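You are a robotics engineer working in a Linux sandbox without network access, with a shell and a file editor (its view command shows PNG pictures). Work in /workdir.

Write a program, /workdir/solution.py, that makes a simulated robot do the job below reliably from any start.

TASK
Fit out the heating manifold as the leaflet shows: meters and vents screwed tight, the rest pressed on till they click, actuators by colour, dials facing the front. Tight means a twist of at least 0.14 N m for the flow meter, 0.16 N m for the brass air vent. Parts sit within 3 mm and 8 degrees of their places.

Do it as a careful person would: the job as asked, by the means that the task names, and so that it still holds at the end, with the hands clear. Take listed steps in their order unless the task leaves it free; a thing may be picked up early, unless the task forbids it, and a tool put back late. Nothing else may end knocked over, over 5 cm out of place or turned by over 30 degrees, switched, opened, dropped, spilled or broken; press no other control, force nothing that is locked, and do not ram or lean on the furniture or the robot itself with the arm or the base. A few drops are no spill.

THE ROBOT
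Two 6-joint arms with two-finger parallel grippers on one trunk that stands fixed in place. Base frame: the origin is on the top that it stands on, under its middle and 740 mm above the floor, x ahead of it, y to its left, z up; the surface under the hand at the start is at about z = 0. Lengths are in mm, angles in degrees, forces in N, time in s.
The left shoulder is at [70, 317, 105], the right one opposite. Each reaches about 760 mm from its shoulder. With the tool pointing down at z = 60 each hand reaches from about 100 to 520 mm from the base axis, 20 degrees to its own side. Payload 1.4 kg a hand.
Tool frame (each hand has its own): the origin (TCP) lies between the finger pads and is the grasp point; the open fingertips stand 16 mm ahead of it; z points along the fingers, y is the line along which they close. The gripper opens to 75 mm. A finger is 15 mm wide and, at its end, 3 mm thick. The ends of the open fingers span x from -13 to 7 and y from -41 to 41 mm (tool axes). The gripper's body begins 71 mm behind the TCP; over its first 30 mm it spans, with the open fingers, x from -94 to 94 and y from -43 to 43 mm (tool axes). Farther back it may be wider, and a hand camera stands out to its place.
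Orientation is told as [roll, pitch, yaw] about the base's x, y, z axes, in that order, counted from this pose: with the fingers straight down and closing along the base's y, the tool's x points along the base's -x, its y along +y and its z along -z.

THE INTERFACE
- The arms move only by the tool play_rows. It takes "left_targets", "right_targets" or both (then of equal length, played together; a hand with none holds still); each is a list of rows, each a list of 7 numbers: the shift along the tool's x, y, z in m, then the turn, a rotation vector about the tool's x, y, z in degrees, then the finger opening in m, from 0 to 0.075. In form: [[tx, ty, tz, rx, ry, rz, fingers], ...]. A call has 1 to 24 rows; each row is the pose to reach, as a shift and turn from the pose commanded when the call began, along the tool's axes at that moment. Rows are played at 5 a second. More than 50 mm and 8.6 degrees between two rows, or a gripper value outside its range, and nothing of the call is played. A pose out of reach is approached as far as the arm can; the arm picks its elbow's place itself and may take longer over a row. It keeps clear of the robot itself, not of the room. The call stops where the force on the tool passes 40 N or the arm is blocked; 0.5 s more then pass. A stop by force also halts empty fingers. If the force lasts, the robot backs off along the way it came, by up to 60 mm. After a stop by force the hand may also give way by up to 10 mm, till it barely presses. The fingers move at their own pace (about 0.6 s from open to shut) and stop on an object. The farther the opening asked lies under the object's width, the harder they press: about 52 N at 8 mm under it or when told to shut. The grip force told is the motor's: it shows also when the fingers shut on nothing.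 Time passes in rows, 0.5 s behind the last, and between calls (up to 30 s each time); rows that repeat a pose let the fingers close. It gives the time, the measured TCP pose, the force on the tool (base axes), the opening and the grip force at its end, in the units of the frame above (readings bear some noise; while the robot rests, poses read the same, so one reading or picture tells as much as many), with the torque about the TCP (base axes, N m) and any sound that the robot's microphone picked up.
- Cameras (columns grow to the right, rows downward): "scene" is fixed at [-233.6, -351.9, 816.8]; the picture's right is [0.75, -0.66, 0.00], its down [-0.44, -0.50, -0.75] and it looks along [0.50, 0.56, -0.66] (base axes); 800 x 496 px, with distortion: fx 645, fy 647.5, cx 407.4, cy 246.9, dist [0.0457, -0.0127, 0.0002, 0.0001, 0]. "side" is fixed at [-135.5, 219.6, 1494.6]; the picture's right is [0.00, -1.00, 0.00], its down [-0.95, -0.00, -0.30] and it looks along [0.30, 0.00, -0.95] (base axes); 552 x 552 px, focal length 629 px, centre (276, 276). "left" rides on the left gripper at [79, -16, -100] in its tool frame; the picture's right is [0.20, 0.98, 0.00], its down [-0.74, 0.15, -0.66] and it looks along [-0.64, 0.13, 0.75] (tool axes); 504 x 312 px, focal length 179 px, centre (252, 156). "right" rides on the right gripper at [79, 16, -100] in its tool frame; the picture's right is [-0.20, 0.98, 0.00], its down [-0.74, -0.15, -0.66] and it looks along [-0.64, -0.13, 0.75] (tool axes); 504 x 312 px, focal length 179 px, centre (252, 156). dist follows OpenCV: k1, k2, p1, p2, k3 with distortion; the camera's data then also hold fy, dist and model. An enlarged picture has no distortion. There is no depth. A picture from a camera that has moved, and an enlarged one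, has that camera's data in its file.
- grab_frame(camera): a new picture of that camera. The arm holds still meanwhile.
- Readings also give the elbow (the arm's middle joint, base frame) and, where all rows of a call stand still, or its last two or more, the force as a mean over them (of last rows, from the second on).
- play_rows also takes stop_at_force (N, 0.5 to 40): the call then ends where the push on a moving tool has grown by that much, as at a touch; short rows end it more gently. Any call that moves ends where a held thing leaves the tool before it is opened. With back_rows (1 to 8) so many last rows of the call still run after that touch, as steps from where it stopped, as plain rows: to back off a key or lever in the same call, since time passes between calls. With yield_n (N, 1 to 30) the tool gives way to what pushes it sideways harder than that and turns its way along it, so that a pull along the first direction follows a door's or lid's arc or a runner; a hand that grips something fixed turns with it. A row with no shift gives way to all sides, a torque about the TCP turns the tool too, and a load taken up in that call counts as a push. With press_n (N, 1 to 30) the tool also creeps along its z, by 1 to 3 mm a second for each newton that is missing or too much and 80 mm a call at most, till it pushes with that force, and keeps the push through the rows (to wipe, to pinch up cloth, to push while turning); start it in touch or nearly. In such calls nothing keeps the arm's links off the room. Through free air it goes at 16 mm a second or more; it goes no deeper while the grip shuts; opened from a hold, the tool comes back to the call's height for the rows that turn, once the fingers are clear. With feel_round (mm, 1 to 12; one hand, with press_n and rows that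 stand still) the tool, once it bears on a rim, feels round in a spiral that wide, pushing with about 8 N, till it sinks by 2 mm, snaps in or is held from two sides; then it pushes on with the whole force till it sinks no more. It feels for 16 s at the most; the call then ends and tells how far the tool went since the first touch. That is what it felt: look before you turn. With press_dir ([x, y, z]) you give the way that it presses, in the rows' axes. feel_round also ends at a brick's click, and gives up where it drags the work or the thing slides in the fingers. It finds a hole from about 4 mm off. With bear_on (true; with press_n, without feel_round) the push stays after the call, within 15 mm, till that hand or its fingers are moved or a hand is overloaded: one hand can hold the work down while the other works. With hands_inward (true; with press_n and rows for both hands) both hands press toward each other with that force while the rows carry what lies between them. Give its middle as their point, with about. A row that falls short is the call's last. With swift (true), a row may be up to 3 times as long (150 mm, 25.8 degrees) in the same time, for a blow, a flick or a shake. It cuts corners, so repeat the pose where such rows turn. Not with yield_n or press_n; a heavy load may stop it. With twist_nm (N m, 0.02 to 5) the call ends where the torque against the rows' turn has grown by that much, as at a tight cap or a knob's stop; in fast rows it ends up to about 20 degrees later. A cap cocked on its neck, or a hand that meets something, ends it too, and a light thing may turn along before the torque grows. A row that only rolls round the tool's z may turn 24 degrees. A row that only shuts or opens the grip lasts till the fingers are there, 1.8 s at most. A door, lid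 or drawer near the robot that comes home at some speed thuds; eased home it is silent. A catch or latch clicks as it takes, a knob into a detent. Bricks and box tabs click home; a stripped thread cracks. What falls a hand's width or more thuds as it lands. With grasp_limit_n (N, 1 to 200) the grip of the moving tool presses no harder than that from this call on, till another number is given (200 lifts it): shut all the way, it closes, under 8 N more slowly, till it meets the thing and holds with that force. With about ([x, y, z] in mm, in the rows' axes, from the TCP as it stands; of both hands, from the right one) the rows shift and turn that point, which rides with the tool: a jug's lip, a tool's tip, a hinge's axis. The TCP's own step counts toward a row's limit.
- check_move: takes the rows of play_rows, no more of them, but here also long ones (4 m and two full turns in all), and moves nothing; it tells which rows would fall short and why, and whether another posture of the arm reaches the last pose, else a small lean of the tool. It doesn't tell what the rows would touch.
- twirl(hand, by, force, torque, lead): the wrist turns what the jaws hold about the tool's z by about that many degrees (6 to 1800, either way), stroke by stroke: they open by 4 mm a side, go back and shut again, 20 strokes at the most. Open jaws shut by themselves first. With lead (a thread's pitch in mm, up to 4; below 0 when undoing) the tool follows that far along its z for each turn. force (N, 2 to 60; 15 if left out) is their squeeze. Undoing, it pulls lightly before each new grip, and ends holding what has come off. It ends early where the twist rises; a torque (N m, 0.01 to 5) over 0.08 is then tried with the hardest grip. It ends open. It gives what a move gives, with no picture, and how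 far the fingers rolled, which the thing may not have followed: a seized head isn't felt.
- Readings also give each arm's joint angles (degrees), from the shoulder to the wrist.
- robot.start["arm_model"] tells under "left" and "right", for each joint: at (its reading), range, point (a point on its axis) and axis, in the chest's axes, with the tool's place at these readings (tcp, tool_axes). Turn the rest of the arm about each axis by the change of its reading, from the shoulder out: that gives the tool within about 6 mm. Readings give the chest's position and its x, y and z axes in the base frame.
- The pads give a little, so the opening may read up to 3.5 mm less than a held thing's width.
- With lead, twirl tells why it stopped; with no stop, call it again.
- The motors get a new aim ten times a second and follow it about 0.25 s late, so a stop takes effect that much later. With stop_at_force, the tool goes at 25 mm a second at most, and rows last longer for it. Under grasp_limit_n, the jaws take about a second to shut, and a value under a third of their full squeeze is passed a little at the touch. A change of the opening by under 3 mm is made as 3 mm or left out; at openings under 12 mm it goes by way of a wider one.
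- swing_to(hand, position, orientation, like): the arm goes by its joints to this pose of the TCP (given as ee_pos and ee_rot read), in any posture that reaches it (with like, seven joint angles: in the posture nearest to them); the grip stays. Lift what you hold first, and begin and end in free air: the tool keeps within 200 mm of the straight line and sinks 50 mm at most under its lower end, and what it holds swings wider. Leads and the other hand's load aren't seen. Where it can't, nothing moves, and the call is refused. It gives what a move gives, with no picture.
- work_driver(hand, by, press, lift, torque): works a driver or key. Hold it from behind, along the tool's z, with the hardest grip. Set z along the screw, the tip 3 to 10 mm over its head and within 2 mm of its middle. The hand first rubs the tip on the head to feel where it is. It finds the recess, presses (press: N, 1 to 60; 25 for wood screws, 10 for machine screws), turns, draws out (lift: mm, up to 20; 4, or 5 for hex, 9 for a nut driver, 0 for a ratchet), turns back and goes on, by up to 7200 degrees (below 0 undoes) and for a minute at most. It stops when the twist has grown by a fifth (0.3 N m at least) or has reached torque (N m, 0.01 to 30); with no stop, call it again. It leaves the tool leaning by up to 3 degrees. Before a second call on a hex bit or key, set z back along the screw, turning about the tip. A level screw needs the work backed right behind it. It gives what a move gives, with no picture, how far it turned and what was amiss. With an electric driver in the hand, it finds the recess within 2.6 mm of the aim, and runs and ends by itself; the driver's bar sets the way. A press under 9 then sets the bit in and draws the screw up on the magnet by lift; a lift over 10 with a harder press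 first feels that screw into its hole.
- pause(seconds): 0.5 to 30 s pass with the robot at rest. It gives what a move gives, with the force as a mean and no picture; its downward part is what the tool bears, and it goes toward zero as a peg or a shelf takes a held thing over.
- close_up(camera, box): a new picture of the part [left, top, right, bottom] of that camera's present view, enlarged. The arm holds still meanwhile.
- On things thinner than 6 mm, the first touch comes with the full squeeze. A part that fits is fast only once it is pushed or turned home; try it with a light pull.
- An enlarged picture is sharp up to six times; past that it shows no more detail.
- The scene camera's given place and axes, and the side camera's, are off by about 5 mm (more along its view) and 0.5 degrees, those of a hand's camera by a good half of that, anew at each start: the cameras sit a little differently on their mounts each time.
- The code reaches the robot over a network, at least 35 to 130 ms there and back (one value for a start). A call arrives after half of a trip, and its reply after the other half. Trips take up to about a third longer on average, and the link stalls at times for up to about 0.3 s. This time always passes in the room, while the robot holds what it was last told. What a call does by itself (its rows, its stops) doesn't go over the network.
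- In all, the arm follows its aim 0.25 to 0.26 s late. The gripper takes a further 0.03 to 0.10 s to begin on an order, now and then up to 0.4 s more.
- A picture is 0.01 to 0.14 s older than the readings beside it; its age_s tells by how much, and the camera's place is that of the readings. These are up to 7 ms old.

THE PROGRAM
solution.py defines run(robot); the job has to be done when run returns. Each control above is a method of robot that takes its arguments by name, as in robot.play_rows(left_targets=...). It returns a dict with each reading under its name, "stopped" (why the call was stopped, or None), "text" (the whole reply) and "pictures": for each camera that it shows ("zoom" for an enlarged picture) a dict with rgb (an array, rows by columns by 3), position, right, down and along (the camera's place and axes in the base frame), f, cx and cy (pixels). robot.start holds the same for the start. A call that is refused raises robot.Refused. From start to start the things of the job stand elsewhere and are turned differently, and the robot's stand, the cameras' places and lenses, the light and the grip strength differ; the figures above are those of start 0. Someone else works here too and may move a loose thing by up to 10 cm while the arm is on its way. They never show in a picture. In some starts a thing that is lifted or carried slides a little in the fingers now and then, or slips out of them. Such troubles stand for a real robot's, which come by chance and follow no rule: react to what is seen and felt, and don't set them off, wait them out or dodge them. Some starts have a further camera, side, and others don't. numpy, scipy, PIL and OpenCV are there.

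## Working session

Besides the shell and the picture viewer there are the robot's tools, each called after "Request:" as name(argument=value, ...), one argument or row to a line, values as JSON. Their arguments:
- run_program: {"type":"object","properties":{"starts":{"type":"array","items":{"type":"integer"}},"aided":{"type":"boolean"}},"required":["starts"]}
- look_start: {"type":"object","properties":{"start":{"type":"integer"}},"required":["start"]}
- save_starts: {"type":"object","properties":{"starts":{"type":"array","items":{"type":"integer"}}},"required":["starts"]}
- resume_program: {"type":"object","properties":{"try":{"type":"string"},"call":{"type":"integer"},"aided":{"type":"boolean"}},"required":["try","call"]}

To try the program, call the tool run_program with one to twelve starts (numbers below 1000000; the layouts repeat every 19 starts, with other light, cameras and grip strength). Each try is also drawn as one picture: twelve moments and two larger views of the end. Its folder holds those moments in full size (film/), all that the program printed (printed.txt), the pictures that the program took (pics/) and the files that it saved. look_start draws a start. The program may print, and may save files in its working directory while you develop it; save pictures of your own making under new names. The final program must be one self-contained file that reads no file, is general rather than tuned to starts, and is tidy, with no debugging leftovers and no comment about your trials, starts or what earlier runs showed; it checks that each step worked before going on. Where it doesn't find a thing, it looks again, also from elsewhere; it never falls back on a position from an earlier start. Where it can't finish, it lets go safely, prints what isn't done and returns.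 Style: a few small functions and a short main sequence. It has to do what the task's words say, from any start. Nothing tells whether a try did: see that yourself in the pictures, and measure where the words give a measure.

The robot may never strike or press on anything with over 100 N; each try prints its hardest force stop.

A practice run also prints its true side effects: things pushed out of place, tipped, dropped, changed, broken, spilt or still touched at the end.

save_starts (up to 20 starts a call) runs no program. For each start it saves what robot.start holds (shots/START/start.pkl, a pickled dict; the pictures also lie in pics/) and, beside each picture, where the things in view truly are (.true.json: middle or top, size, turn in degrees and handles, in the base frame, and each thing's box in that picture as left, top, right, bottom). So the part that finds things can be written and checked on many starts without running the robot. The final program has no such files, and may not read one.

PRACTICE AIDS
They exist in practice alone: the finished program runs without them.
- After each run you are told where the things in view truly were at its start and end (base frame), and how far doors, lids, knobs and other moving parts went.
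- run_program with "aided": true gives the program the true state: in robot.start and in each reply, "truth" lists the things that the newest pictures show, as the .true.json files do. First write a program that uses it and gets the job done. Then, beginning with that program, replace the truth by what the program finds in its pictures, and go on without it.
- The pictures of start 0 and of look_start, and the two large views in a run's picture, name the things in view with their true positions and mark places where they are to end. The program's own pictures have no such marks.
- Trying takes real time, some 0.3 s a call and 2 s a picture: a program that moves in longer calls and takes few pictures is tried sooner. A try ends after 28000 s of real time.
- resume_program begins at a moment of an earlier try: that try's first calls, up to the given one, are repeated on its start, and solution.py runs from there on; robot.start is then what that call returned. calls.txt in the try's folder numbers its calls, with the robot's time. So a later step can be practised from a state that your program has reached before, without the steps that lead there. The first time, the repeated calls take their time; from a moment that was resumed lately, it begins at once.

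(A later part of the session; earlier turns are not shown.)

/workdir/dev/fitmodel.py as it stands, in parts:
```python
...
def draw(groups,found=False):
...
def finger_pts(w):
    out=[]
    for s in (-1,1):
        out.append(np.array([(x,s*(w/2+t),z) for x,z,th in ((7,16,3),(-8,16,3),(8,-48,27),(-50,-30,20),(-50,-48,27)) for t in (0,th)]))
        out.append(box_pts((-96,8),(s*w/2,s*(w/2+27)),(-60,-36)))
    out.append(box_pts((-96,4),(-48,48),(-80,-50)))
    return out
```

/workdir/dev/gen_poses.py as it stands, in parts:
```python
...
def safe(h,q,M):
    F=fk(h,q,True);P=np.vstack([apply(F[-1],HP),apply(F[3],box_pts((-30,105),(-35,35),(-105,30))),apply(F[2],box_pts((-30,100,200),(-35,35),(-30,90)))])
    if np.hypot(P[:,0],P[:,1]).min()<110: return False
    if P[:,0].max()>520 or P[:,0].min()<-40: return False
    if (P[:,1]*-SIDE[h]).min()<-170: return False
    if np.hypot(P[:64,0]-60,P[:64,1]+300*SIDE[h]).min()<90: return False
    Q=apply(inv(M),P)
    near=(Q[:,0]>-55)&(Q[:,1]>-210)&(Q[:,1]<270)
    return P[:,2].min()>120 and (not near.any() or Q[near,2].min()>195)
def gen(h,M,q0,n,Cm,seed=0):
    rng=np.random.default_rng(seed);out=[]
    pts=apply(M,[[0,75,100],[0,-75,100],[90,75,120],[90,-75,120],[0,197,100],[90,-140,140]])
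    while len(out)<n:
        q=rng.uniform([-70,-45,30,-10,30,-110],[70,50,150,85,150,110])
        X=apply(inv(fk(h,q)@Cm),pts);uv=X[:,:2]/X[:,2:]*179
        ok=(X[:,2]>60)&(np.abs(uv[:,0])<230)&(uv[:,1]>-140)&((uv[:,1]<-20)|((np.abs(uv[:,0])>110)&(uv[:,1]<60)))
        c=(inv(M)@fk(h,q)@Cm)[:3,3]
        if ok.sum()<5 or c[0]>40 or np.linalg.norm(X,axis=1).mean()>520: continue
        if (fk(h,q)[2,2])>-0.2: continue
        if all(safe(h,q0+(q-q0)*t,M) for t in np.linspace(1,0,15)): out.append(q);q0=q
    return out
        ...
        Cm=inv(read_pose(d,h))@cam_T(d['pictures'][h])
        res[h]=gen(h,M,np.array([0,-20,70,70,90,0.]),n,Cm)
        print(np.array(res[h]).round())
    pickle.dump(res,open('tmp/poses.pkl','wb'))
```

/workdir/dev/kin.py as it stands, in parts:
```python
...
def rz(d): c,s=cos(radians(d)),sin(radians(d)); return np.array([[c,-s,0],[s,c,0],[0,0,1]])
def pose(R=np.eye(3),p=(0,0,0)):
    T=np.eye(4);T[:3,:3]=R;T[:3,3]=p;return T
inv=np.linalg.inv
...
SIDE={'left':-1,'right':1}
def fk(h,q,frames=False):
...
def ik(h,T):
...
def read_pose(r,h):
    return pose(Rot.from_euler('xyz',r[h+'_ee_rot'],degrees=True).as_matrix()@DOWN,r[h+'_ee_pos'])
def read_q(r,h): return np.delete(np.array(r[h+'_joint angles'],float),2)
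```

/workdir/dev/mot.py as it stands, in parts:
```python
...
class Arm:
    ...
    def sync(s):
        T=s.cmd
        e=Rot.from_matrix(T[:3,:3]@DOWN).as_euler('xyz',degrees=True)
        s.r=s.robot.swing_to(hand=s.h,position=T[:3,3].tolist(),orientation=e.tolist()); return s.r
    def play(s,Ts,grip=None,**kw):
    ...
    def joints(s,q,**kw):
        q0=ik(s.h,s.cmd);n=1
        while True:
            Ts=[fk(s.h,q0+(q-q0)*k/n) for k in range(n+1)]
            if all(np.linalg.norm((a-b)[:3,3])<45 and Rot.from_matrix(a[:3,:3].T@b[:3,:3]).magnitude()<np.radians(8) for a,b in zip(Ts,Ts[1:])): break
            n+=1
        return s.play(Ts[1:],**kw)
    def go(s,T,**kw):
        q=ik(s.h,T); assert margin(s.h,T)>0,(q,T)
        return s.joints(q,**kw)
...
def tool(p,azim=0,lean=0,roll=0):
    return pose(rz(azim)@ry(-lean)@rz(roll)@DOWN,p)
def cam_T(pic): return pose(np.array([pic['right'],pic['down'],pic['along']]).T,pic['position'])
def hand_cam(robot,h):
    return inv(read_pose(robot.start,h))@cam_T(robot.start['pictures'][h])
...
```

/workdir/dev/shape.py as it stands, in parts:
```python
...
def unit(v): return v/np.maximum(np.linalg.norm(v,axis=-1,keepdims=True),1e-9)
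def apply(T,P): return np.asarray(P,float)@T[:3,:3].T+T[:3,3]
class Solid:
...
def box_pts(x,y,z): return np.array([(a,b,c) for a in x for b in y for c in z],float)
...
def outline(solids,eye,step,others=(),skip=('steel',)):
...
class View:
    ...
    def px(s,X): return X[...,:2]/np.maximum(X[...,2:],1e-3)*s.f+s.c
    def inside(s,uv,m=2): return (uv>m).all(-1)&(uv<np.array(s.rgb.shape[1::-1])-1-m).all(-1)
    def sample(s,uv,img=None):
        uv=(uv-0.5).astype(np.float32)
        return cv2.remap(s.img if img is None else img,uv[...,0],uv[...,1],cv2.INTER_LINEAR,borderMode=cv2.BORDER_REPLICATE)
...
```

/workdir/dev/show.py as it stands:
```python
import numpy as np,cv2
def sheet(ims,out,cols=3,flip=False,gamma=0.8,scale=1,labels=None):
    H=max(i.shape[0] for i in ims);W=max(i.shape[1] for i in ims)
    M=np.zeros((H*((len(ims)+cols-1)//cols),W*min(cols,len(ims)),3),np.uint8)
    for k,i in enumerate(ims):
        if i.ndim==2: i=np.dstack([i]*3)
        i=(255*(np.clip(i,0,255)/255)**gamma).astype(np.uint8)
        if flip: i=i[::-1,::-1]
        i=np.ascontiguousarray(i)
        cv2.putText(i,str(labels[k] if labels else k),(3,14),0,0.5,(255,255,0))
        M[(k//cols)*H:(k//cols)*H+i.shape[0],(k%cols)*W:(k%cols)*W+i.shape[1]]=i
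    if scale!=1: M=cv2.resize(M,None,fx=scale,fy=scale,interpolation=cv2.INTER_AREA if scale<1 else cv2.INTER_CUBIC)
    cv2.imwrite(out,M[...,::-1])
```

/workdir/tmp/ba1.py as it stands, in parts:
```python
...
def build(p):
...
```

Request:
run_program(
  starts=[0,19],
)

```text
start 0: the program ran to its end; ended at 30 s after 86 calls; force stops 0; side effects: none; picture: runs/007_start0/film.png
truly, at the start (base frame, mm): flow meter middle [274.0, -5.0, 53.0], turned -79.0 degrees; flow meter middle [287.0, -70.0, 53.0], turned -79.0 degrees; flow meter middle [299.0, -134.0, 53.0], turned -79.0 degrees; flow meter middle [336.0, 7.0, 53.0], turned -79.0 degrees; red locking collar middle [272.0, 581.0, 11.0], turned 39.0 degrees; red locking collar middle [69.0, 483.0, 11.0], turned -146.0 degrees; red locking collar middle [278.0, 741.0, 11.0], turned 90.0 degrees; red locking collar middle [521.0, 413.0, 11.0], turned 2.0 degrees; brass air vent middle [349.0, -57.0, 52.0], turned -79.0 degrees; brass air vent middle [362.0, -122.0, 52.0], turned -79.0 degrees; green actuator middle [354.0, 503.0, 26.0], turned -101.0 degrees; yellow actuator middle [382.0, 718.0, 21.0], turned 117.0 degrees; purple actuator middle [436.0, 539.0, 26.0], turned -75.0 degrees; orange actuator middle [365.0, 592.0, 26.0], turned -108.0 degrees; red valve handle middle [143.0, 505.0, 9.0], turned -176.0 degrees; blue valve handle middle [621.0, 540.0, 9.0], turned 140.0 degrees
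truly, at the end (base frame, mm): flow meter middle [274.0, -5.0, 53.0], turned -79.0 degrees; flow meter middle [287.0, -70.0, 53.0], turned -79.0 degrees; flow meter middle [299.0, -134.0, 53.0], turned -79.0 degrees; flow meter middle [336.0, 7.0, 53.0], turned -79.0 degrees; red locking collar middle [272.0, 581.0, 11.0], turned 39.0 degrees; red locking collar middle [69.0, 483.0, 11.0], turned -146.0 degrees; red locking collar middle [278.0, 741.0, 11.0], turned 90.0 degrees; red locking collar middle [521.0, 413.0, 11.0], turned 2.0 degrees; brass air vent middle [349.0, -57.0, 52.0], turned -79.0 degrees; brass air vent middle [362.0, -122.0, 52.0], turned -79.0 degrees; green actuator middle [354.0, 503.0, 26.0], turned -101.0 degrees; yellow actuator middle [382.0, 718.0, 21.0], turned 117.0 degrees; purple actuator middle [436.0, 539.0, 26.0], turned -75.0 degrees; orange actuator middle [365.0, 592.0, 26.0], turned -108.0 degrees; red valve handle middle [143.0, 505.0, 9.0], turned -176.0 degrees; blue valve handle middle [621.0, 540.0, 9.0], turned 140.0 degrees
handle [150. 530.  80.] [-66.57997511   4.83489066 109.840511    65.32459834  90.
 -11.57997511]
handle [150. 540.  60.] [-69.42175983  -5.87824287 124.344453    46.77749929  92.72334791
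  10.22553   ]
collar [210. 540.  60.] [-60.42004938 -12.7936628  133.08429968  30.61049187  82.36009391
 -13.43445665]
collar [290. 590.  90.] [-51.41388515  32.51215765  70.64104949  76.84679286  90.
  -1.41388515]
act [300. 600.  90.] [-51.81443987  16.14444321  93.88921793  50.35739814  85.98451126
 -11.1202462 ]
act [370. 660. 100.] [-49.21783845  32.36079737  69.49550778  53.14573971  90.33054732
   0.70888697]
up [300. 560. 200.] [-47.03604031   6.44404959  81.42583041  67.15948451  91.25216455
   2.68668762]
man [270. 400. 200.] [-26.20694748 -14.60701224  99.74627305  75.21265504  86.18858201
 -10.54671794]
man [250. 280. 190.] [  5.58698858 -15.01719375 101.6428941   83.4208521   90.96867979
   5.50263461]
man [260. 140. 190.] [38.6675479  -5.87254994 94.48965267 76.4122366  90.94862649  3.54290313]
man [270. 150. 200.] [ 41.97568976 -36.1977782  123.52476161  43.93432996 102.92402766
  11.10162809]
man [290. 400. 200.] [-28.97490061 -38.10871517 124.26772655  44.6907361   79.33902529
  -9.08837162]
man [350. 380. 220.] [-15.52590069 -13.17242239  98.43567287  59.73788353  89.6983586
  -0.43079661]
dial [ 400. -240.   70.] [1.00076592e+01 1.72487582e+01 9.62897836e+01 5.64614583e+01
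 9.00013300e+01 7.54279535e-03]
dial [ 370. -260.   45.] [  6.73231646  -8.98793418 135.77053107  18.26119541  88.12641572
  -2.67768442]
rack [ 270. -200.  120.] [ 25.44122018 -12.93167341 116.40584453  61.72489031  87.53670744
  -9.238785  ]
rack [ 250. -190.   70.] [ 27.3308348  -42.76362813 151.20397442  29.81552368  84.87681246
  -5.71455865]

start 19: the program ran to its end; ended at 31 s after 86 calls; force stops 0; side effects: none; picture: runs/007_start19/film.png
truly, at the start (base frame, mm): flow meter middle [274.0, -5.0, 53.0], turned -79.0 degrees; flow meter middle [287.0, -70.0, 53.0], turned -79.0 degrees; flow meter middle [299.0, -134.0, 53.0], turned -79.0 degrees; flow meter middle [336.0, 7.0, 53.0], turned -79.0 degrees; red locking collar middle [272.0, 581.0, 11.0], turned 39.0 degrees; red locking collar middle [69.0, 483.0, 11.0], turned -146.0 degrees; red locking collar middle [278.0, 741.0, 11.0], turned 90.0 degrees; red locking collar middle [521.0, 413.0, 11.0], turned 2.0 degrees; brass air vent middle [349.0, -57.0, 52.0], turned -79.0 degrees; brass air vent middle [362.0, -122.0, 52.0], turned -79.0 degrees; green actuator middle [354.0, 503.0, 26.0], turned -101.0 degrees; yellow actuator middle [382.0, 718.0, 21.0], turned 117.0 degrees; purple actuator middle [436.0, 539.0, 26.0], turned -75.0 degrees; orange actuator middle [365.0, 592.0, 26.0], turned -108.0 degrees; red valve handle middle [143.0, 505.0, 9.0], turned -176.0 degrees; blue valve handle middle [621.0, 540.0, 9.0], turned 140.0 degrees
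truly, at the end (base frame, mm): flow meter middle [274.0, -5.0, 53.0], turned -79.0 degrees; flow meter middle [287.0, -70.0, 53.0], turned -79.0 degrees; flow meter middle [299.0, -134.0, 53.0], turned -79.0 degrees; flow meter middle [336.0, 7.0, 53.0], turned -79.0 degrees; red locking collar middle [272.0, 581.0, 11.0], turned 39.0 degrees; red locking collar middle [69.0, 483.0, 11.0], turned -146.0 degrees; red locking collar middle [278.0, 741.0, 11.0], turned 90.0 degrees; red locking collar middle [521.0, 413.0, 11.0], turned 2.0 degrees; brass air vent middle [349.0, -57.0, 52.0], turned -79.0 degrees; brass air vent middle [362.0, -122.0, 52.0], turned -79.0 degrees; green actuator middle [354.0, 503.0, 26.0], turned -101.0 degrees; yellow actuator middle [382.0, 718.0, 21.0], turned 117.0 degrees; purple actuator middle [436.0, 539.0, 26.0], turned -75.0 degrees; orange actuator middle [365.0, 592.0, 26.0], turned -108.0 degrees; red valve handle middle [143.0, 505.0, 9.0], turned -176.0 degrees; blue valve handle middle [621.0, 540.0, 9.0], turned 140.0 degrees
handle [150. 530.  80.] [-66.57997511   4.83489066 109.840511    65.32459834  90.
 -11.57997511]
handle [150. 540.  60.] [-69.42175983  -5.87824287 124.344453    46.77749929  92.72334791
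  10.22553   ]
collar [210. 540.  60.] [-60.42004938 -12.7936628  133.08429968  30.61049187  82.36009391
 -13.43445665]
collar [290. 590.  90.] [-51.41388515  32.51215765  70.64104949  76.84679286  90.
  -1.41388515]
act [300. 600.  90.] [-51.81443987  16.14444321  93.88921793  50.35739814  85.98451126
 -11.1202462 ]
act [370. 660. 100.] [-49.21783845  32.36079737  69.49550778  53.14573971  90.33054732
   0.70888697]
up [300. 560. 200.] [-47.03604031   6.44404959  81.42583041  67.15948451  91.25216455
   2.68668762]
man [270. 400. 200.] [-26.20694748 -14.60701224  99.74627305  75.21265504  86.18858201
 -10.54671794]
man [250. 280. 190.] [  5.58698858 -15.01719375 101.6428941   83.4208521   90.96867979
   5.50263461]
man [260. 140. 190.] [38.6675479  -5.87254994 94.48965267 76.4122366  90.94862649  3.54290313]
man [270. 150. 200.] [ 41.97568976 -36.1977782  123.52476161  43.93432996 102.92402766
  11.10162809]
man [290. 400. 200.] [-28.97490061 -38.10871517 124.26772655  44.6907361   79.33902529
  -9.08837162]
man [350. 380. 220.] [-15.52590069 -13.17242239  98.43567287  59.73788353  89.6983586
  -0.43079661]
dial [ 400. -240.   70.] [1.00076592e+01 1.72487582e+01 9.62897836e+01 5.64614583e+01
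 9.00013300e+01 7.54279535e-03]
dial [ 370. -260.   45.] [  6.73231646  -8.98793418 135.77053107  18.26119541  88.12641572
  -2.67768442]
rack [ 270. -200.  120.] [ 25.44122018 -12.93167341 116.40584453  61.72489031  87.53670744
  -9.238785  ]
rack [ 250. -190.   70.] [ 27.3308348  -42.76362813 151.20397442  29.81552368  84.87681246
  -5.71455865]
```

```bash
kill -- -$(cat /tmp/bash_jobs.1000/7885fe85426e/pid); cd /workdir; sleep 1; python3 - <<'EOF'
s=open('dev/gen_poses.py').read()
s=s.replace("    while len(out)<n:\n","    assert safe(h,q0,M)\n    for it in range(400000):\n        if len(out)>=n: break\n")
s=s.replace("np.array([0,-20,70,70,90,0.])","np.array([0,-25,80,70,90,0.])").replace("np.linalg.norm(X,axis=1).mean()>520","np.linalg.norm(X,axis=1).mean()>(450 if h=='left' else 600)")
s=s.replace("print(np.array(res[h]).round())","print(h,len(res[h]),np.min(res[h],0).round(),np.max(res[h],0).round(),flush=True)")
open('dev/gen_poses.py','w').write(s)
EOF
time timeout 300 python3 dev/gen_poses.py; grep -c tiles solution.py
```

```text
0Traceback (most recent call last):
  File "/workdir/dev/gen_poses.py", line 33, in <module>
    res[h]=gen(h,M,np.array([0,-25,80,70,90,0.]),n,Cm)
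           ~~~^^^^^^^^^^^^^^^^^^^^^^^^^^^^^^^^^^^^^^^^
  File "/workdir/dev/gen_poses.py", line 17, in gen
    assert safe(h,q0,M)
           ~~~~^^^^^^^^
AssertionError

real	0m0.322s
user	0m0.458s
sys	0m0.024s
```

```bash
cd /workdir; sed -i 's/np.array(\[0,-25,80,70,90,0.\])/np.array([0,-10,65,75,90,0.])/' dev/gen_poses.py; python3 -c "
import sys; sys.path.insert(0,'dev')
from mot import *
print(fk('left',[0,-10,65,75,90,0]).round(2))"; time timeout 300 python3 dev/gen_poses.py
cat > solution.py <<'EOF'
import sys,os,time
sys.path.insert(0,'/workdir/dev')
from mot import *
from shape import *
def tiles(robot,A,pts):
    C=read_pose(A.r,A.h)@hand_cam(robot,A.h)
    X=apply(inv(C),pts);X=X[X[:,2]>30];uv=X[:,:2]/X[:,2:]*178.8+[252,156]
    lo=np.clip(uv.min(0)-25,0,[504,312]);hi=np.clip(uv.max(0)+25,0,[504,312])
    out=[]
    w=max((hi[0]-lo[0])/2,(hi[1]-lo[1])*504/312/1.5,100);w=min(w,252);hh=w*312/504
    for u in np.linspace(lo[0],hi[0]-w,int(np.ceil((hi[0]-lo[0])/w-0.01))):
        for v in np.linspace(lo[1],hi[1]-hh,int(np.ceil((hi[1]-lo[1])/hh-0.2))):
            u=np.clip(u,0,504-w);v=np.clip(v,0,312-hh)
            out.append(robot.close_up(camera=A.h,box=[int(u),int(v),int(u+w),int(v+hh)])['pictures']['zoom'])
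    return out
def run(robot):
    arms={h:Arm(robot,h) for h in SIDE}
    poses=pickle.load(open('/workdir/tmp/poses.pkl','rb'))
    home=np.array([0,-10,65,75,90,0.])
    for A in arms.values(): A.sync()
    arms['left'].go(tool([200,540,260],55,30))
    for A in arms.values(): A.joints(home)
    pts=apply(pose(p=(277,237,0)),box_pts((0,90),(-150,0,220),(80,140)))
    out=[]
    for h,A in arms.items():
        arms['left' if h=='right' else 'right'].joints(home+[-50,0,0,0,0,0])
        A.joints(home)
        for q in poses[h]:
            q0=ik(h,A.cmd)
            A.joints(q);A.play([A.cmd]*2)
            pics=[robot.grab_frame(camera=h)['pictures'][h]]+tiles(robot,A,pts)
            out.append(dict(h=h,r={k:v for k,v in A.r.items() if k!='pictures'},pics=pics,cmd=A.cmd,q0=q0,q=q))
        A.joints(home)
    pickle.dump(out,open('out.pkl','wb'))
EOF
```

```text
[[ -0.64   0.     0.77 356.23]
 [  0.     1.     0.   300.  ]
 [ -0.77   0.    -0.64 366.5 ]
 [  0.     0.     0.     1.  ]]Traceback (most recent call last):
  File "/workdir/dev/gen_poses.py", line 33, in <module>
    res[h]=gen(h,M,np.array([0,-10,65,75,90,0.]),n,Cm)
           ~~~^^^^^^^^^^^^^^^^^^^^^^^^^^^^^^^^^^^^^^^^
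  File "/workdir/dev/gen_poses.py", line 17, in gen
    assert safe(h,q0,M)
           ~~~~^^^^^^^^
AssertionError

real	0m0.283s
user	0m0.453s
sys	0m0.035s
```

```bash
cd /workdir; sed -i 's/P\[:,0\].min()<-40/P[:,0].min()<-200/' dev/gen_poses.py; time timeout 300 python3 dev/gen_poses.py
```

```text
left 45 [-69. -25.  51.  54.  48. -98.] [ 65.  11. 108.  85. 144. 105.]
right 25 [  8. -30.  39.   6.  32. -85.] [ 66.  27. 136.  85. 131.  67.]
real	0m12.513s
user	0m12.676s
sys	0m0.040s
```

Request:
run_program(
  starts=[0,19],
)

```text
start 0: the program ran to its end; ended at 259 s after 429 calls; force stops 0; side effects: none; picture: runs/008_start0/film.png
truly, at the start (base frame, mm): flow meter middle [274.0, -5.0, 53.0], turned -79.0 degrees; flow meter middle [287.0, -70.0, 53.0], turned -79.0 degrees; flow meter middle [299.0, -134.0, 53.0], turned -79.0 degrees; flow meter middle [336.0, 7.0, 53.0], turned -79.0 degrees; red locking collar middle [272.0, 581.0, 11.0], turned 39.0 degrees; red locking collar middle [69.0, 483.0, 11.0], turned -146.0 degrees; red locking collar middle [278.0, 741.0, 11.0], turned 90.0 degrees; red locking collar middle [521.0, 413.0, 11.0], turned 2.0 degrees; brass air vent middle [349.0, -57.0, 52.0], turned -79.0 degrees; brass air vent middle [362.0, -122.0, 52.0], turned -79.0 degrees; green actuator middle [354.0, 503.0, 26.0], turned -101.0 degrees; yellow actuator middle [382.0, 718.0, 21.0], turned 117.0 degrees; purple actuator middle [436.0, 539.0, 26.0], turned -75.0 degrees; orange actuator middle [365.0, 592.0, 26.0], turned -108.0 degrees; red valve handle middle [143.0, 505.0, 9.0], turned -176.0 degrees; blue valve handle middle [621.0, 540.0, 9.0], turned 140.0 degrees
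truly, at the end (base frame, mm): flow meter middle [274.0, -5.0, 53.0], turned -79.0 degrees; flow meter middle [287.0, -70.0, 53.0], turned -79.0 degrees; flow meter middle [299.0, -134.0, 53.0], turned -79.0 degrees; flow meter middle [336.0, 7.0, 53.0], turned -79.0 degrees; red locking collar middle [272.0, 581.0, 11.0], turned 39.0 degrees; red locking collar middle [69.0, 483.0, 11.0], turned -146.0 degrees; red locking collar middle [278.0, 741.0, 11.0], turned 90.0 degrees; red locking collar middle [521.0, 413.0, 11.0], turned 2.0 degrees; brass air vent middle [349.0, -57.0, 52.0], turned -79.0 degrees; brass air vent middle [362.0, -122.0, 52.0], turned -79.0 degrees; green actuator middle [354.0, 503.0, 26.0], turned -101.0 degrees; yellow actuator middle [382.0, 718.0, 21.0], turned 117.0 degrees; purple actuator middle [436.0, 539.0, 26.0], turned -75.0 degrees; orange actuator middle [365.0, 592.0, 26.0], turned -108.0 degrees; red valve handle middle [143.0, 505.0, 9.0], turned -176.0 degrees; blue valve handle middle [621.0, 540.0, 9.0], turned 140.0 degrees

start 19: the program ran to its end; ended at 262 s after 427 calls; force stops 0; side effects: none; picture: runs/008_start19/film.png
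truly, at the start (base frame, mm): flow meter middle [274.0, -5.0, 53.0], turned -79.0 degrees; flow meter middle [287.0, -70.0, 53.0], turned -79.0 degrees; flow meter middle [299.0, -134.0, 53.0], turned -79.0 degrees; flow meter middle [336.0, 7.0, 53.0], turned -79.0 degrees; red locking collar middle [272.0, 581.0, 11.0], turned 39.0 degrees; red locking collar middle [69.0, 483.0, 11.0], turned -146.0 degrees; red locking collar middle [278.0, 741.0, 11.0], turned 90.0 degrees; red locking collar middle [521.0, 413.0, 11.0], turned 2.0 degrees; brass air vent middle [349.0, -57.0, 52.0], turned -79.0 degrees; brass air vent middle [362.0, -122.0, 52.0], turned -79.0 degrees; green actuator middle [354.0, 503.0, 26.0], turned -101.0 degrees; yellow actuator middle [382.0, 718.0, 21.0], turned 117.0 degrees; purple actuator middle [436.0, 539.0, 26.0], turned -75.0 degrees; orange actuator middle [365.0, 592.0, 26.0], turned -108.0 degrees; red valve handle middle [143.0, 505.0, 9.0], turned -176.0 degrees; blue valve handle middle [621.0, 540.0, 9.0], turned 140.0 degrees
truly, at the end (base frame, mm): flow meter middle [274.0, -5.0, 53.0], turned -79.0 degrees; flow meter middle [287.0, -70.0, 53.0], turned -79.0 degrees; flow meter middle [299.0, -134.0, 53.0], turned -79.0 degrees; flow meter middle [336.0, 7.0, 53.0], turned -79.0 degrees; red locking collar middle [272.0, 581.0, 11.0], turned 39.0 degrees; red locking collar middle [69.0, 483.0, 11.0], turned -146.0 degrees; red locking collar middle [278.0, 741.0, 11.0], turned 90.0 degrees; red locking collar middle [521.0, 413.0, 11.0], turned 2.0 degrees; brass air vent middle [349.0, -57.0, 52.0], turned -79.0 degrees; brass air vent middle [362.0, -122.0, 52.0], turned -79.0 degrees; green actuator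 middle [354.0, 503.0, 26.0], turned -101.0 degrees; yellow actuator middle [382.0, 718.0, 21.0], turned 117.0 degrees; purple actuator middle [436.0, 539.0, 26.0], turned -75.0 degrees; orange actuator middle [365.0, 592.0, 26.0], turned -108.0 degrees; red valve handle middle [143.0, 505.0, 9.0], turned -176.0 degrees; blue valve handle middle [621.0, 540.0, 9.0], turned 140.0 degrees
```

```bash
cd /workdir; ls -la --time-style=full-iso runs/008*/ | head -30; ls runs/008_start0/pics | wc -l; df -h /workdir | tail -1
```

```text
runs/008_start0/:
total 130008
drwxr-xr-x  4 agent agent      4096 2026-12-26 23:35:39.734045895 +0000 .
drwxr-xr-x 11 agent agent      4096 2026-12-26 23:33:23.658039389 +0000 ..
-rw-r--r--  1 agent agent      9034 1970-01-01 00:00:00.000000000 +0000 calls.txt
drwxr-xr-x  2 agent agent      4096 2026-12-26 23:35:39.706045893 +0000 film
-rw-r--r--  1 agent agent   1674492 1970-01-01 00:00:00.000000000 +0000 film.png
-rw-r--r--  1 agent agent 131403717 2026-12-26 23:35:32.734045560 +0000 out.pkl
drwxr-xr-x  2 agent agent     20480 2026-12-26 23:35:32.124130225 +0000 pics
-rw-r--r--  1 agent agent         0 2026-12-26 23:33:23.964623253 +0000 printed.txt
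-rw-r--r--  1 agent agent      1590 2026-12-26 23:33:23.663841035 +0000 solution.py

runs/008_start19/:
total 128956
drwxr-xr-x  4 agent agent      4096 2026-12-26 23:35:34.146045628 +0000 .
drwxr-xr-x 11 agent agent      4096 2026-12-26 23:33:23.658039389 +0000 ..
-rw-r--r--  1 agent agent      8992 1970-01-01 00:00:00.000000000 +0000 calls.txt
drwxr-xr-x  2 agent agent      4096 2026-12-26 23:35:34.122045626 +0000 film
-rw-r--r--  1 agent agent   1539772 1970-01-01 00:00:00.000000000 +0000 film.png
-rw-r--r--  1 agent agent 130459307 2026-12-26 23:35:27.110045291 +0000 out.pkl
drwxr-xr-x  2 agent agent     20480 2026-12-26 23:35:26.401708938 +0000 pics
-rw-r--r--  1 agent agent         0 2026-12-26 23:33:23.759744398 +0000 printed.txt
-rw-r--r--  1 agent agent      1590 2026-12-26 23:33:23.467696943 +0000 solution.py
564
/dev/vda        252G  2.1G   80G   3% /
```

```bash
cd /workdir && cat >> dev/shape.py <<'EOF'
PAINT=dict(brass=(150,110,35),wood=(150,120,90),none=(135,118,100),steel=(150,150,150),white=(190,190,190),red=(140,35,35),blue=(25,55,130),green=(35,110,55),purple=(85,45,125),yellow=(200,160,15),orange=(200,95,25),black=(20,18,15),dark=(50,50,52),finger=(55,55,55))
def tone(rgb):
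    L=np.log(np.asarray(rgb,np.float32)+6)
    return L-0.65*L.mean(-1,keepdims=True)
TONE={k:tone(v) for k,v in PAINT.items()}
def contrast(pin,pout): return unit(np.array([TONE[a]-TONE[b] for a,b in zip(pin,pout)]).reshape(-1,3))
def edges2(view,uv,n,E,reach):
    t=np.arange(-reach-1.5,reach+1.6,0.5);side=n[:,::-1]*[1,-1]
    prof=sum(view.sample(uv[:,None]+n[:,None]*t[:,None]+side[:,None]*k) for k in(-1.5,0,1.5))/3
    a,b=prof[:,:-4],prof[:,4:];t=t[2:-2]
    d=(a-b)/((a+b)/2+12+0.15*(a+b).mean(-1,keepdims=True))
    d-=0.65*d.mean(-1,keepdims=True)
    g=(d*E[:,None]).sum(-1)
    k=(g*np.exp(-0.5*(t/reach)**2))[:,1:-1].argmax(1)+1;i=np.arange(len(k))
    g0,g1,g2=g[i,k-1],g[i,k],g[i,k+1]
    off=t[k]+0.5*np.clip(0.5*(g0-g2)/np.minimum(g0-2*g1+g2,-1e-6),-1,1)
    return off,np.maximum(g1,0)
def search(view,solids,T,poses,blur,others=(),step=4):
    """view.T camera in world; T nominal object pose; poses array of hypotheses"""
    eye=apply(inv(T),view.T[:3,3])
    P,N,pin,pout,_=outline(solids,eye,step,others)
    ok=pout!='finger';P,N,E=P[ok],N[ok],contrast(pin[ok],pout[ok])
    dist=np.linalg.norm(P-eye,axis=1,keepdims=True)
    img=tone(cv2.GaussianBlur(view.img,(0,0),max(0.5,blur/1.5)))
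    A=inv(view.T)@poses;out=[]
    for a in np.array_split(A,len(A)//500+1):
        uv=[view.px((P+s*N*blur*dist/view.f)@a[:,:3,:3].transpose(0,2,1)+a[:,None,:3,3]) for s in(-1,1)]
        g=((view.sample(uv[0],img)-view.sample(uv[1],img))*E).sum(-1)
        out.append((np.tanh(g/0.3)*view.inside(uv[0])).sum(1)/len(P))
    return np.concatenate(out)
def nudge(d): return pose(Rot.from_rotvec(d[3:],degrees=True).as_matrix(),d[:3])
def refine(views,solids,T,reaches,prior,blockers=(),step=2,dbg=None):
    """reaches in mm; prior 6 sigmas (object frame)"""
    T0=T
    for reach in reaches:
        J=[];r=[];W=[];cache={}
        if dbg is not None: dbg.clear()
        for v in views:
            key=v.T.tobytes()
            if key not in cache:
                oth=[Solid(apply(inv(T),p),'finger') for p in blockers]
                P,N,pin,pout,_=outline(solids,apply(inv(T),v.T[:3,3]),step,oth)
                ok=pout!='finger';cache[key]=P[ok],N[ok],contrast(pin[ok],pout[ok])
            P,N,E=cache[key];A=inv(v.T)@T
            X=apply(A,P);uv=v.px(X);k=v.inside(uv,3)&(X[:,2]>10)
            if k.sum()<5:
                if dbg is not None: dbg.append((uv[k],uv[k]))
                continue
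            P,N,E,X,uv=P[k],N[k],E[k],X[k],uv[k]
            n=(v.px(apply(A,P+0.1*N))-uv)/0.1;gain=np.linalg.norm(n,axis=1);n/=gain[:,None]
            rp=max(1.5,reach*np.median(gain))
            off,st=edges2(v,uv,n,E,rp)
            if dbg is not None: dbg.append((uv,uv+n*off[:,None]))
            J.append(np.c_[N,np.cross(P,N)*np.pi/180]*gain[:,None]);r.append(off)
            W.append(np.c_[np.clip(st/0.08,0,1),np.full(len(off),max(0.7,rp/4))])
        J=np.vstack(J);r=np.concatenate(r);W=np.vstack(W);x=np.zeros(6)
        D=inv(T)@T0;x0=np.r_[D[:3,3],Rot.from_matrix(D[:3,:3]).as_rotvec(degrees=True)]
        Pi=np.diag(1/np.square(prior))
        for it in range(6):
            w=W[:,0]/(1+((r-J@x)/W[:,1])**2)**(1 if it else 0.3)/W[:,1]**2*0.1
            info=J.T@(J*w[:,None]);x=np.linalg.solve(info+Pi,J.T@(w*r)+Pi@x0)
        T=T@nudge(x)
    return T,info,np.mean((np.abs(r-J@x)<1.2)*(W[:,0]>0.6))
EOF
cat > tmp/trk.py <<'EOF'
import sys,pickle,time; sys.path.insert(0,'dev');sys.path.insert(0,'tmp')
from mot import *
from fitmodel import *
import ba1
np.set_printoptions(precision=2,suppress=True,linewidth=200)
par,_=pickle.load(open('tmp/ba1.pkl','rb'));par.update(mr=12.5,ur=10,uz=34)
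solids=[Solid(p,c) for p,c in ba1.build(par)]
M=pose(p=(277,237,0))
grid=np.array([(a,b,c) for a in np.arange(-12,12.1,1) for b in np.arange(-9,9.1,1) for c in (-6,-3,0,3,6)])
dR=np.array([pose(R) for R in Rot.from_rotvec(grid,degrees=True).as_matrix()])
for run in sys.argv[1:]:
    out=pickle.load(open(f'runs/{run}/out.pkl','rb'));res=[];ims=[]
    for o in out:
        t=time.time()
        C=cam_T(o['pics'][0]);views=[View(p,C) for p in o['pics']]
        fp=[apply(read_pose(o['r'],o['h']),p) for p in finger_pts(75)]
        H=C@dR@inv(C)@M
        sc=search(views[0],solids,M,H,3)
        T=H[sc.argmax()]
        T,info,sup=refine(views[:1],solids,T,[12,10,8,6,4],[30]*3+[6]*3,fp,4)
        dbg=[]
        T,info,sup=refine(views[1:],solids,T,[4,3,2,1.5,1,0.7],[30]*3+[6]*3,fp,2,dbg)
        Ct=inv(T)@C;D=inv(C)@M@Ct
        print(o['h'],grid[sc.argmax()],round(sc.max(),2),round(sup,2),D[:3,3],Rot.from_matrix(D[:3,:3]).as_rotvec(degrees=True),round(time.time()-t,1)) if sup<0.6 or len(res)%12==0 else 0
        res.append(dict(h=o['h'],r=o['r'],C=C,Ct=Ct,info=info,sup=sup,q0=o['q0'],q=o['q']))
        if len(res)%6==0: ims.append(draw([dict(pics=o['pics'][1:],dbg=dbg)])[0])
    pickle.dump(res,open(f'tmp/{run}.pkl','wb'))
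sheet(ims,'tmp/a.png',3,True)
EOF
python3 tmp/trk.py 008_start0 008_start19
```

```text
left [0. 2. 0.] 0.46 0.79 [ -0.21  10.66 -29.08] [-0.09 -4.68 -1.79] 0.3
left [-1.  0.  3.] 0.32 0.8 [ -7.78  18.1  -31.33] [ 1.7  -1.85 -5.25] 0.3
left [ 5.  0. -3.] 0.44 0.8 [  1.68  14.25 -22.36] [-3.08  1.82  3.4 ] 0.3
left [2. 3. 3.] 0.38 0.82 [ -3.68  -1.3  -20.81] [-3.25 -3.23 -3.09] 0.3
right [ 0. -2.  3.] 0.56 0.77 [ 9.97 -1.91 -9.68] [-1.07  1.08 -2.81] 0.3
right [ 0. -1.  0.] 0.5 0.79 [  1.63 -10.81 -10.54] [-1.49  1.49 -2.02] 0.3
left [1. 1. 0.] 0.48 0.78 [  3.46   9.91 -31.3 ] [-0.24 -4.62 -1.51] 0.3
left [-1.  0.  3.] 0.33 0.78 [ -4.34  18.4  -33.54] [ 1.58 -1.73 -5.17] 0.3
left [ 5.  0. -3.] 0.4 0.81 [  5.36  15.49 -24.14] [-3.15  2.02  3.51] 0.3
left [3. 2. 3.] 0.38 0.81 [  0.11  -1.45 -22.66] [-3.44 -3.17 -3.01] 0.3
right [ 1. -2.  0.] 0.61 0.78 [11.79 -4.48 -3.28] [-1.31  1.04 -2.99] 0.3
right [ 0. -1.  0.] 0.53 0.81 [  3.24 -13.82  -4.28] [-1.83  1.44 -2.28] 0.3
```

```bash
cd /workdir && cat > tmp/kfit.py <<'EOF'
import sys,pickle,time; sys.path.insert(0,'dev')
from mot import *
from shape import *
from scipy.optimize import least_squares
np.set_printoptions(precision=2,suppress=True,linewidth=200)
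AX=[2,1,1,1,0,2]
def torques(h,q):
    F=fk(h,q,True);s=SIDE[h];sg=[s,1,1,1,-s,-s]
    ms=[(1,(0,0,132),1.47),(2,(121,0,54),0.98),(3,(30,0,-55),0.47),(4,(0,0,-35),0.4),(6,(-40,0,-85),0.55)]
    tau=np.zeros(6)
    for j in range(1,6):
        for l,c,m in ms:
            if l>=j: tau[j]+=np.cross(apply(F[l],c)-F[j][:3,3],[0,0,-9.81*m/1000])@F[j][:3,AX[j]]*sg[j]
    return tau
def load(run):
    D=pickle.load(open(f'tmp/{run}.pkl','rb'))
    for d in D:
        T=read_pose(d['r'],d['h']);d['qr']=(read_q(d['r'],d['h'])+ik(d['h'],T))/2;d['mount']=inv(T)@d['C'];d['tau']=torques(d['h'],d['qr']);d['dir']=np.sign(d['q']-d['q0'])
    for h in SIDE:
        m=np.mean([d['mount'] for d in D if d['h']==h],0);m[:3,:3]=Rot.from_matrix(m[:3,:3]).as_matrix()
        for d in D:
            if d['h']==h: d['mount']=m;d['qr']=(read_q(d['r'],h)+ik(h,read_pose(d['r'],h))+ik(h,d['C']@inv(m)))/3
    return D
def solve(D,terms,verbose=True):
    n=6+6*len(terms)+6
    def res(x,split=False):
        M=pose(rz(x[2]),(277+x[0],237+x[1],x[3]));R=[]
        for d in D:
            p=x[5+n*(d['h']=='right'):][:n]
            q=d['qr']+p[:6]
            for k,t in enumerate(terms): q=q+p[12+6*k:18+6*k]*t(d)
            Ct=d['Ct'].copy();Ct[:3,3]=(Ct[:3,3]-[0,0,100])*(1+x[4]/100)+[0,0,100]
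            E=inv(M@Ct)@fk(d['h'],q)@d['mount']@nudge(p[6:12])
            R.append(np.r_[E[:3,3],Rot.from_matrix(E[:3,:3]).as_rotvec(degrees=True)])
        R=np.array(R)
        if split: return R
        pr=np.r_[[3]*6,3,3,3,.3,.3,.3,[3]*(6*len(terms))]
        return np.r_[(R/[1,1,1,.25,.25,.25]).ravel(),x[5:]/np.r_[pr,pr]]
    s=least_squares(res,np.zeros(5+2*n),loss='soft_l1',max_nfev=15)
    R=res(s.x,True);print('M',s.x[:5],'rms',R.std(0))
    if verbose:
        for i,h in enumerate(SIDE): print(h,s.x[5+n*i:][:n].reshape(-1,6))
    return s.x,R
if __name__=='__main__':
  for run in('008_start0','008_start19'):
    D=load(run);print(run)
    solve(D,[],False)
    solve(D,[lambda d:d['tau']])
    solve(D,[lambda d:d['tau'],lambda d:np.tanh(d['tau']/0.03)*[0,0,0,1,1,1]+np.tanh(d['tau']/0.3)*[0,1,0,0,0,0],lambda d:d['dir']])
EOF
time python3 tmp/kfit.py
```

```text
008_start0
M [17.19 -2.14 -0.37 -4.88 -0.43] rms [1.73 2.23 1.62 0.2  0.29 0.21]
M [ 26.45  -6.91  -1.44 -12.28   0.29] rms [1.19 1.54 1.19 0.19 0.23 0.21]
left [[ 0.82  0.01 -0.91 -4.56 -1.61  0.79]
 [-2.54  0.15 -1.93 -0.22 -0.09 -0.01]
 [ 0.    0.02  0.13 -0.12 -0.17 10.39]]
right [[-0.87 -0.02 -1.66 -0.26  1.74 -2.01]
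 [-0.79  0.25 -2.9  -0.11  0.16  0.15]
 [-0.    0.08  0.2   0.13  0.06  0.91]]
M [ 30.38  -9.02  -1.8  -14.17   0.24] rms [1.56 1.5  1.02 0.19 0.21 0.22]
left [[ 1.23  0.25 -1.47 -2.2  -1.61  0.57]
 [-2.27 -1.81  2.23 -0.22  0.16 -0.19]
 [ 0.    0.04  0.08 -0.04 -0.75  0.03]
 [ 0.    0.24  0.   -2.2   0.14  0.66]
 [-0.07  0.01  0.16  0.08 -0.01 -0.04]]
right [[-1.29  0.11 -1.14 -0.51  1.6  -2.05]
 [-1.08  0.4  -4.21 -0.15  0.12  0.11]
 [ 0.    0.07  0.16  0.42 -0.14  0.02]
 [ 0.    0.11  0.   -0.51  0.13 -0.03]
 [-0.12 -0.03  0.05  0.09 -0.03 -0.02]]
008_start19
M [ 27.86  -7.38  -1.5  -12.52   0.32] rms [1.31 1.52 1.51 0.2  0.32 0.19]
M [ 27.95  -7.61  -1.6  -12.25   0.42] rms [1.32 1.54 1.38 0.2  0.27 0.19]
left [[ 0.96  0.3  -1.58 -4.38 -1.62  0.73]
 [ 0.46  0.69 -2.56 -0.26  0.09  0.06]
 [-0.    0.01  0.17 -0.07 -0.22  5.87]]
right [[-1.08 -0.03 -1.46 -0.35  1.69 -2.15]
 [ 1.64 -2.26  3.18 -0.33  0.02 -0.05]
 [-0.    0.08  0.17  0.17  0.04  0.23]]
M [ 28.93  -8.08  -1.63 -12.38   0.37] rms [1.3  1.52 1.26 0.19 0.21 0.21]
left [[ 1.04  0.15 -1.46 -2.2  -1.6   0.85]
 [ 0.5   0.48 -1.67 -0.24  0.14  0.09]
 [-0.    0.05  0.11 -0.05 -0.69  0.02]
 [ 0.    0.14  0.   -2.2   0.1   0.74]
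 [-0.09 -0.02  0.12  0.05 -0.03 -0.04]]
right [[-1.19  0.06 -1.4  -0.29  1.56 -2.2 ]
 [ 1.53 -1.99  2.99 -0.36 -0.01 -0.07]
 [-0.    0.07  0.16  0.31 -0.2   0.02]
 [ 0.    0.06  0.   -0.29  0.12 -0.07]
 [-0.11 -0.03  0.03  0.05 -0.04 -0.05]]
real	0m24.939s
user	0m33.578s
sys	0m0.032s
```

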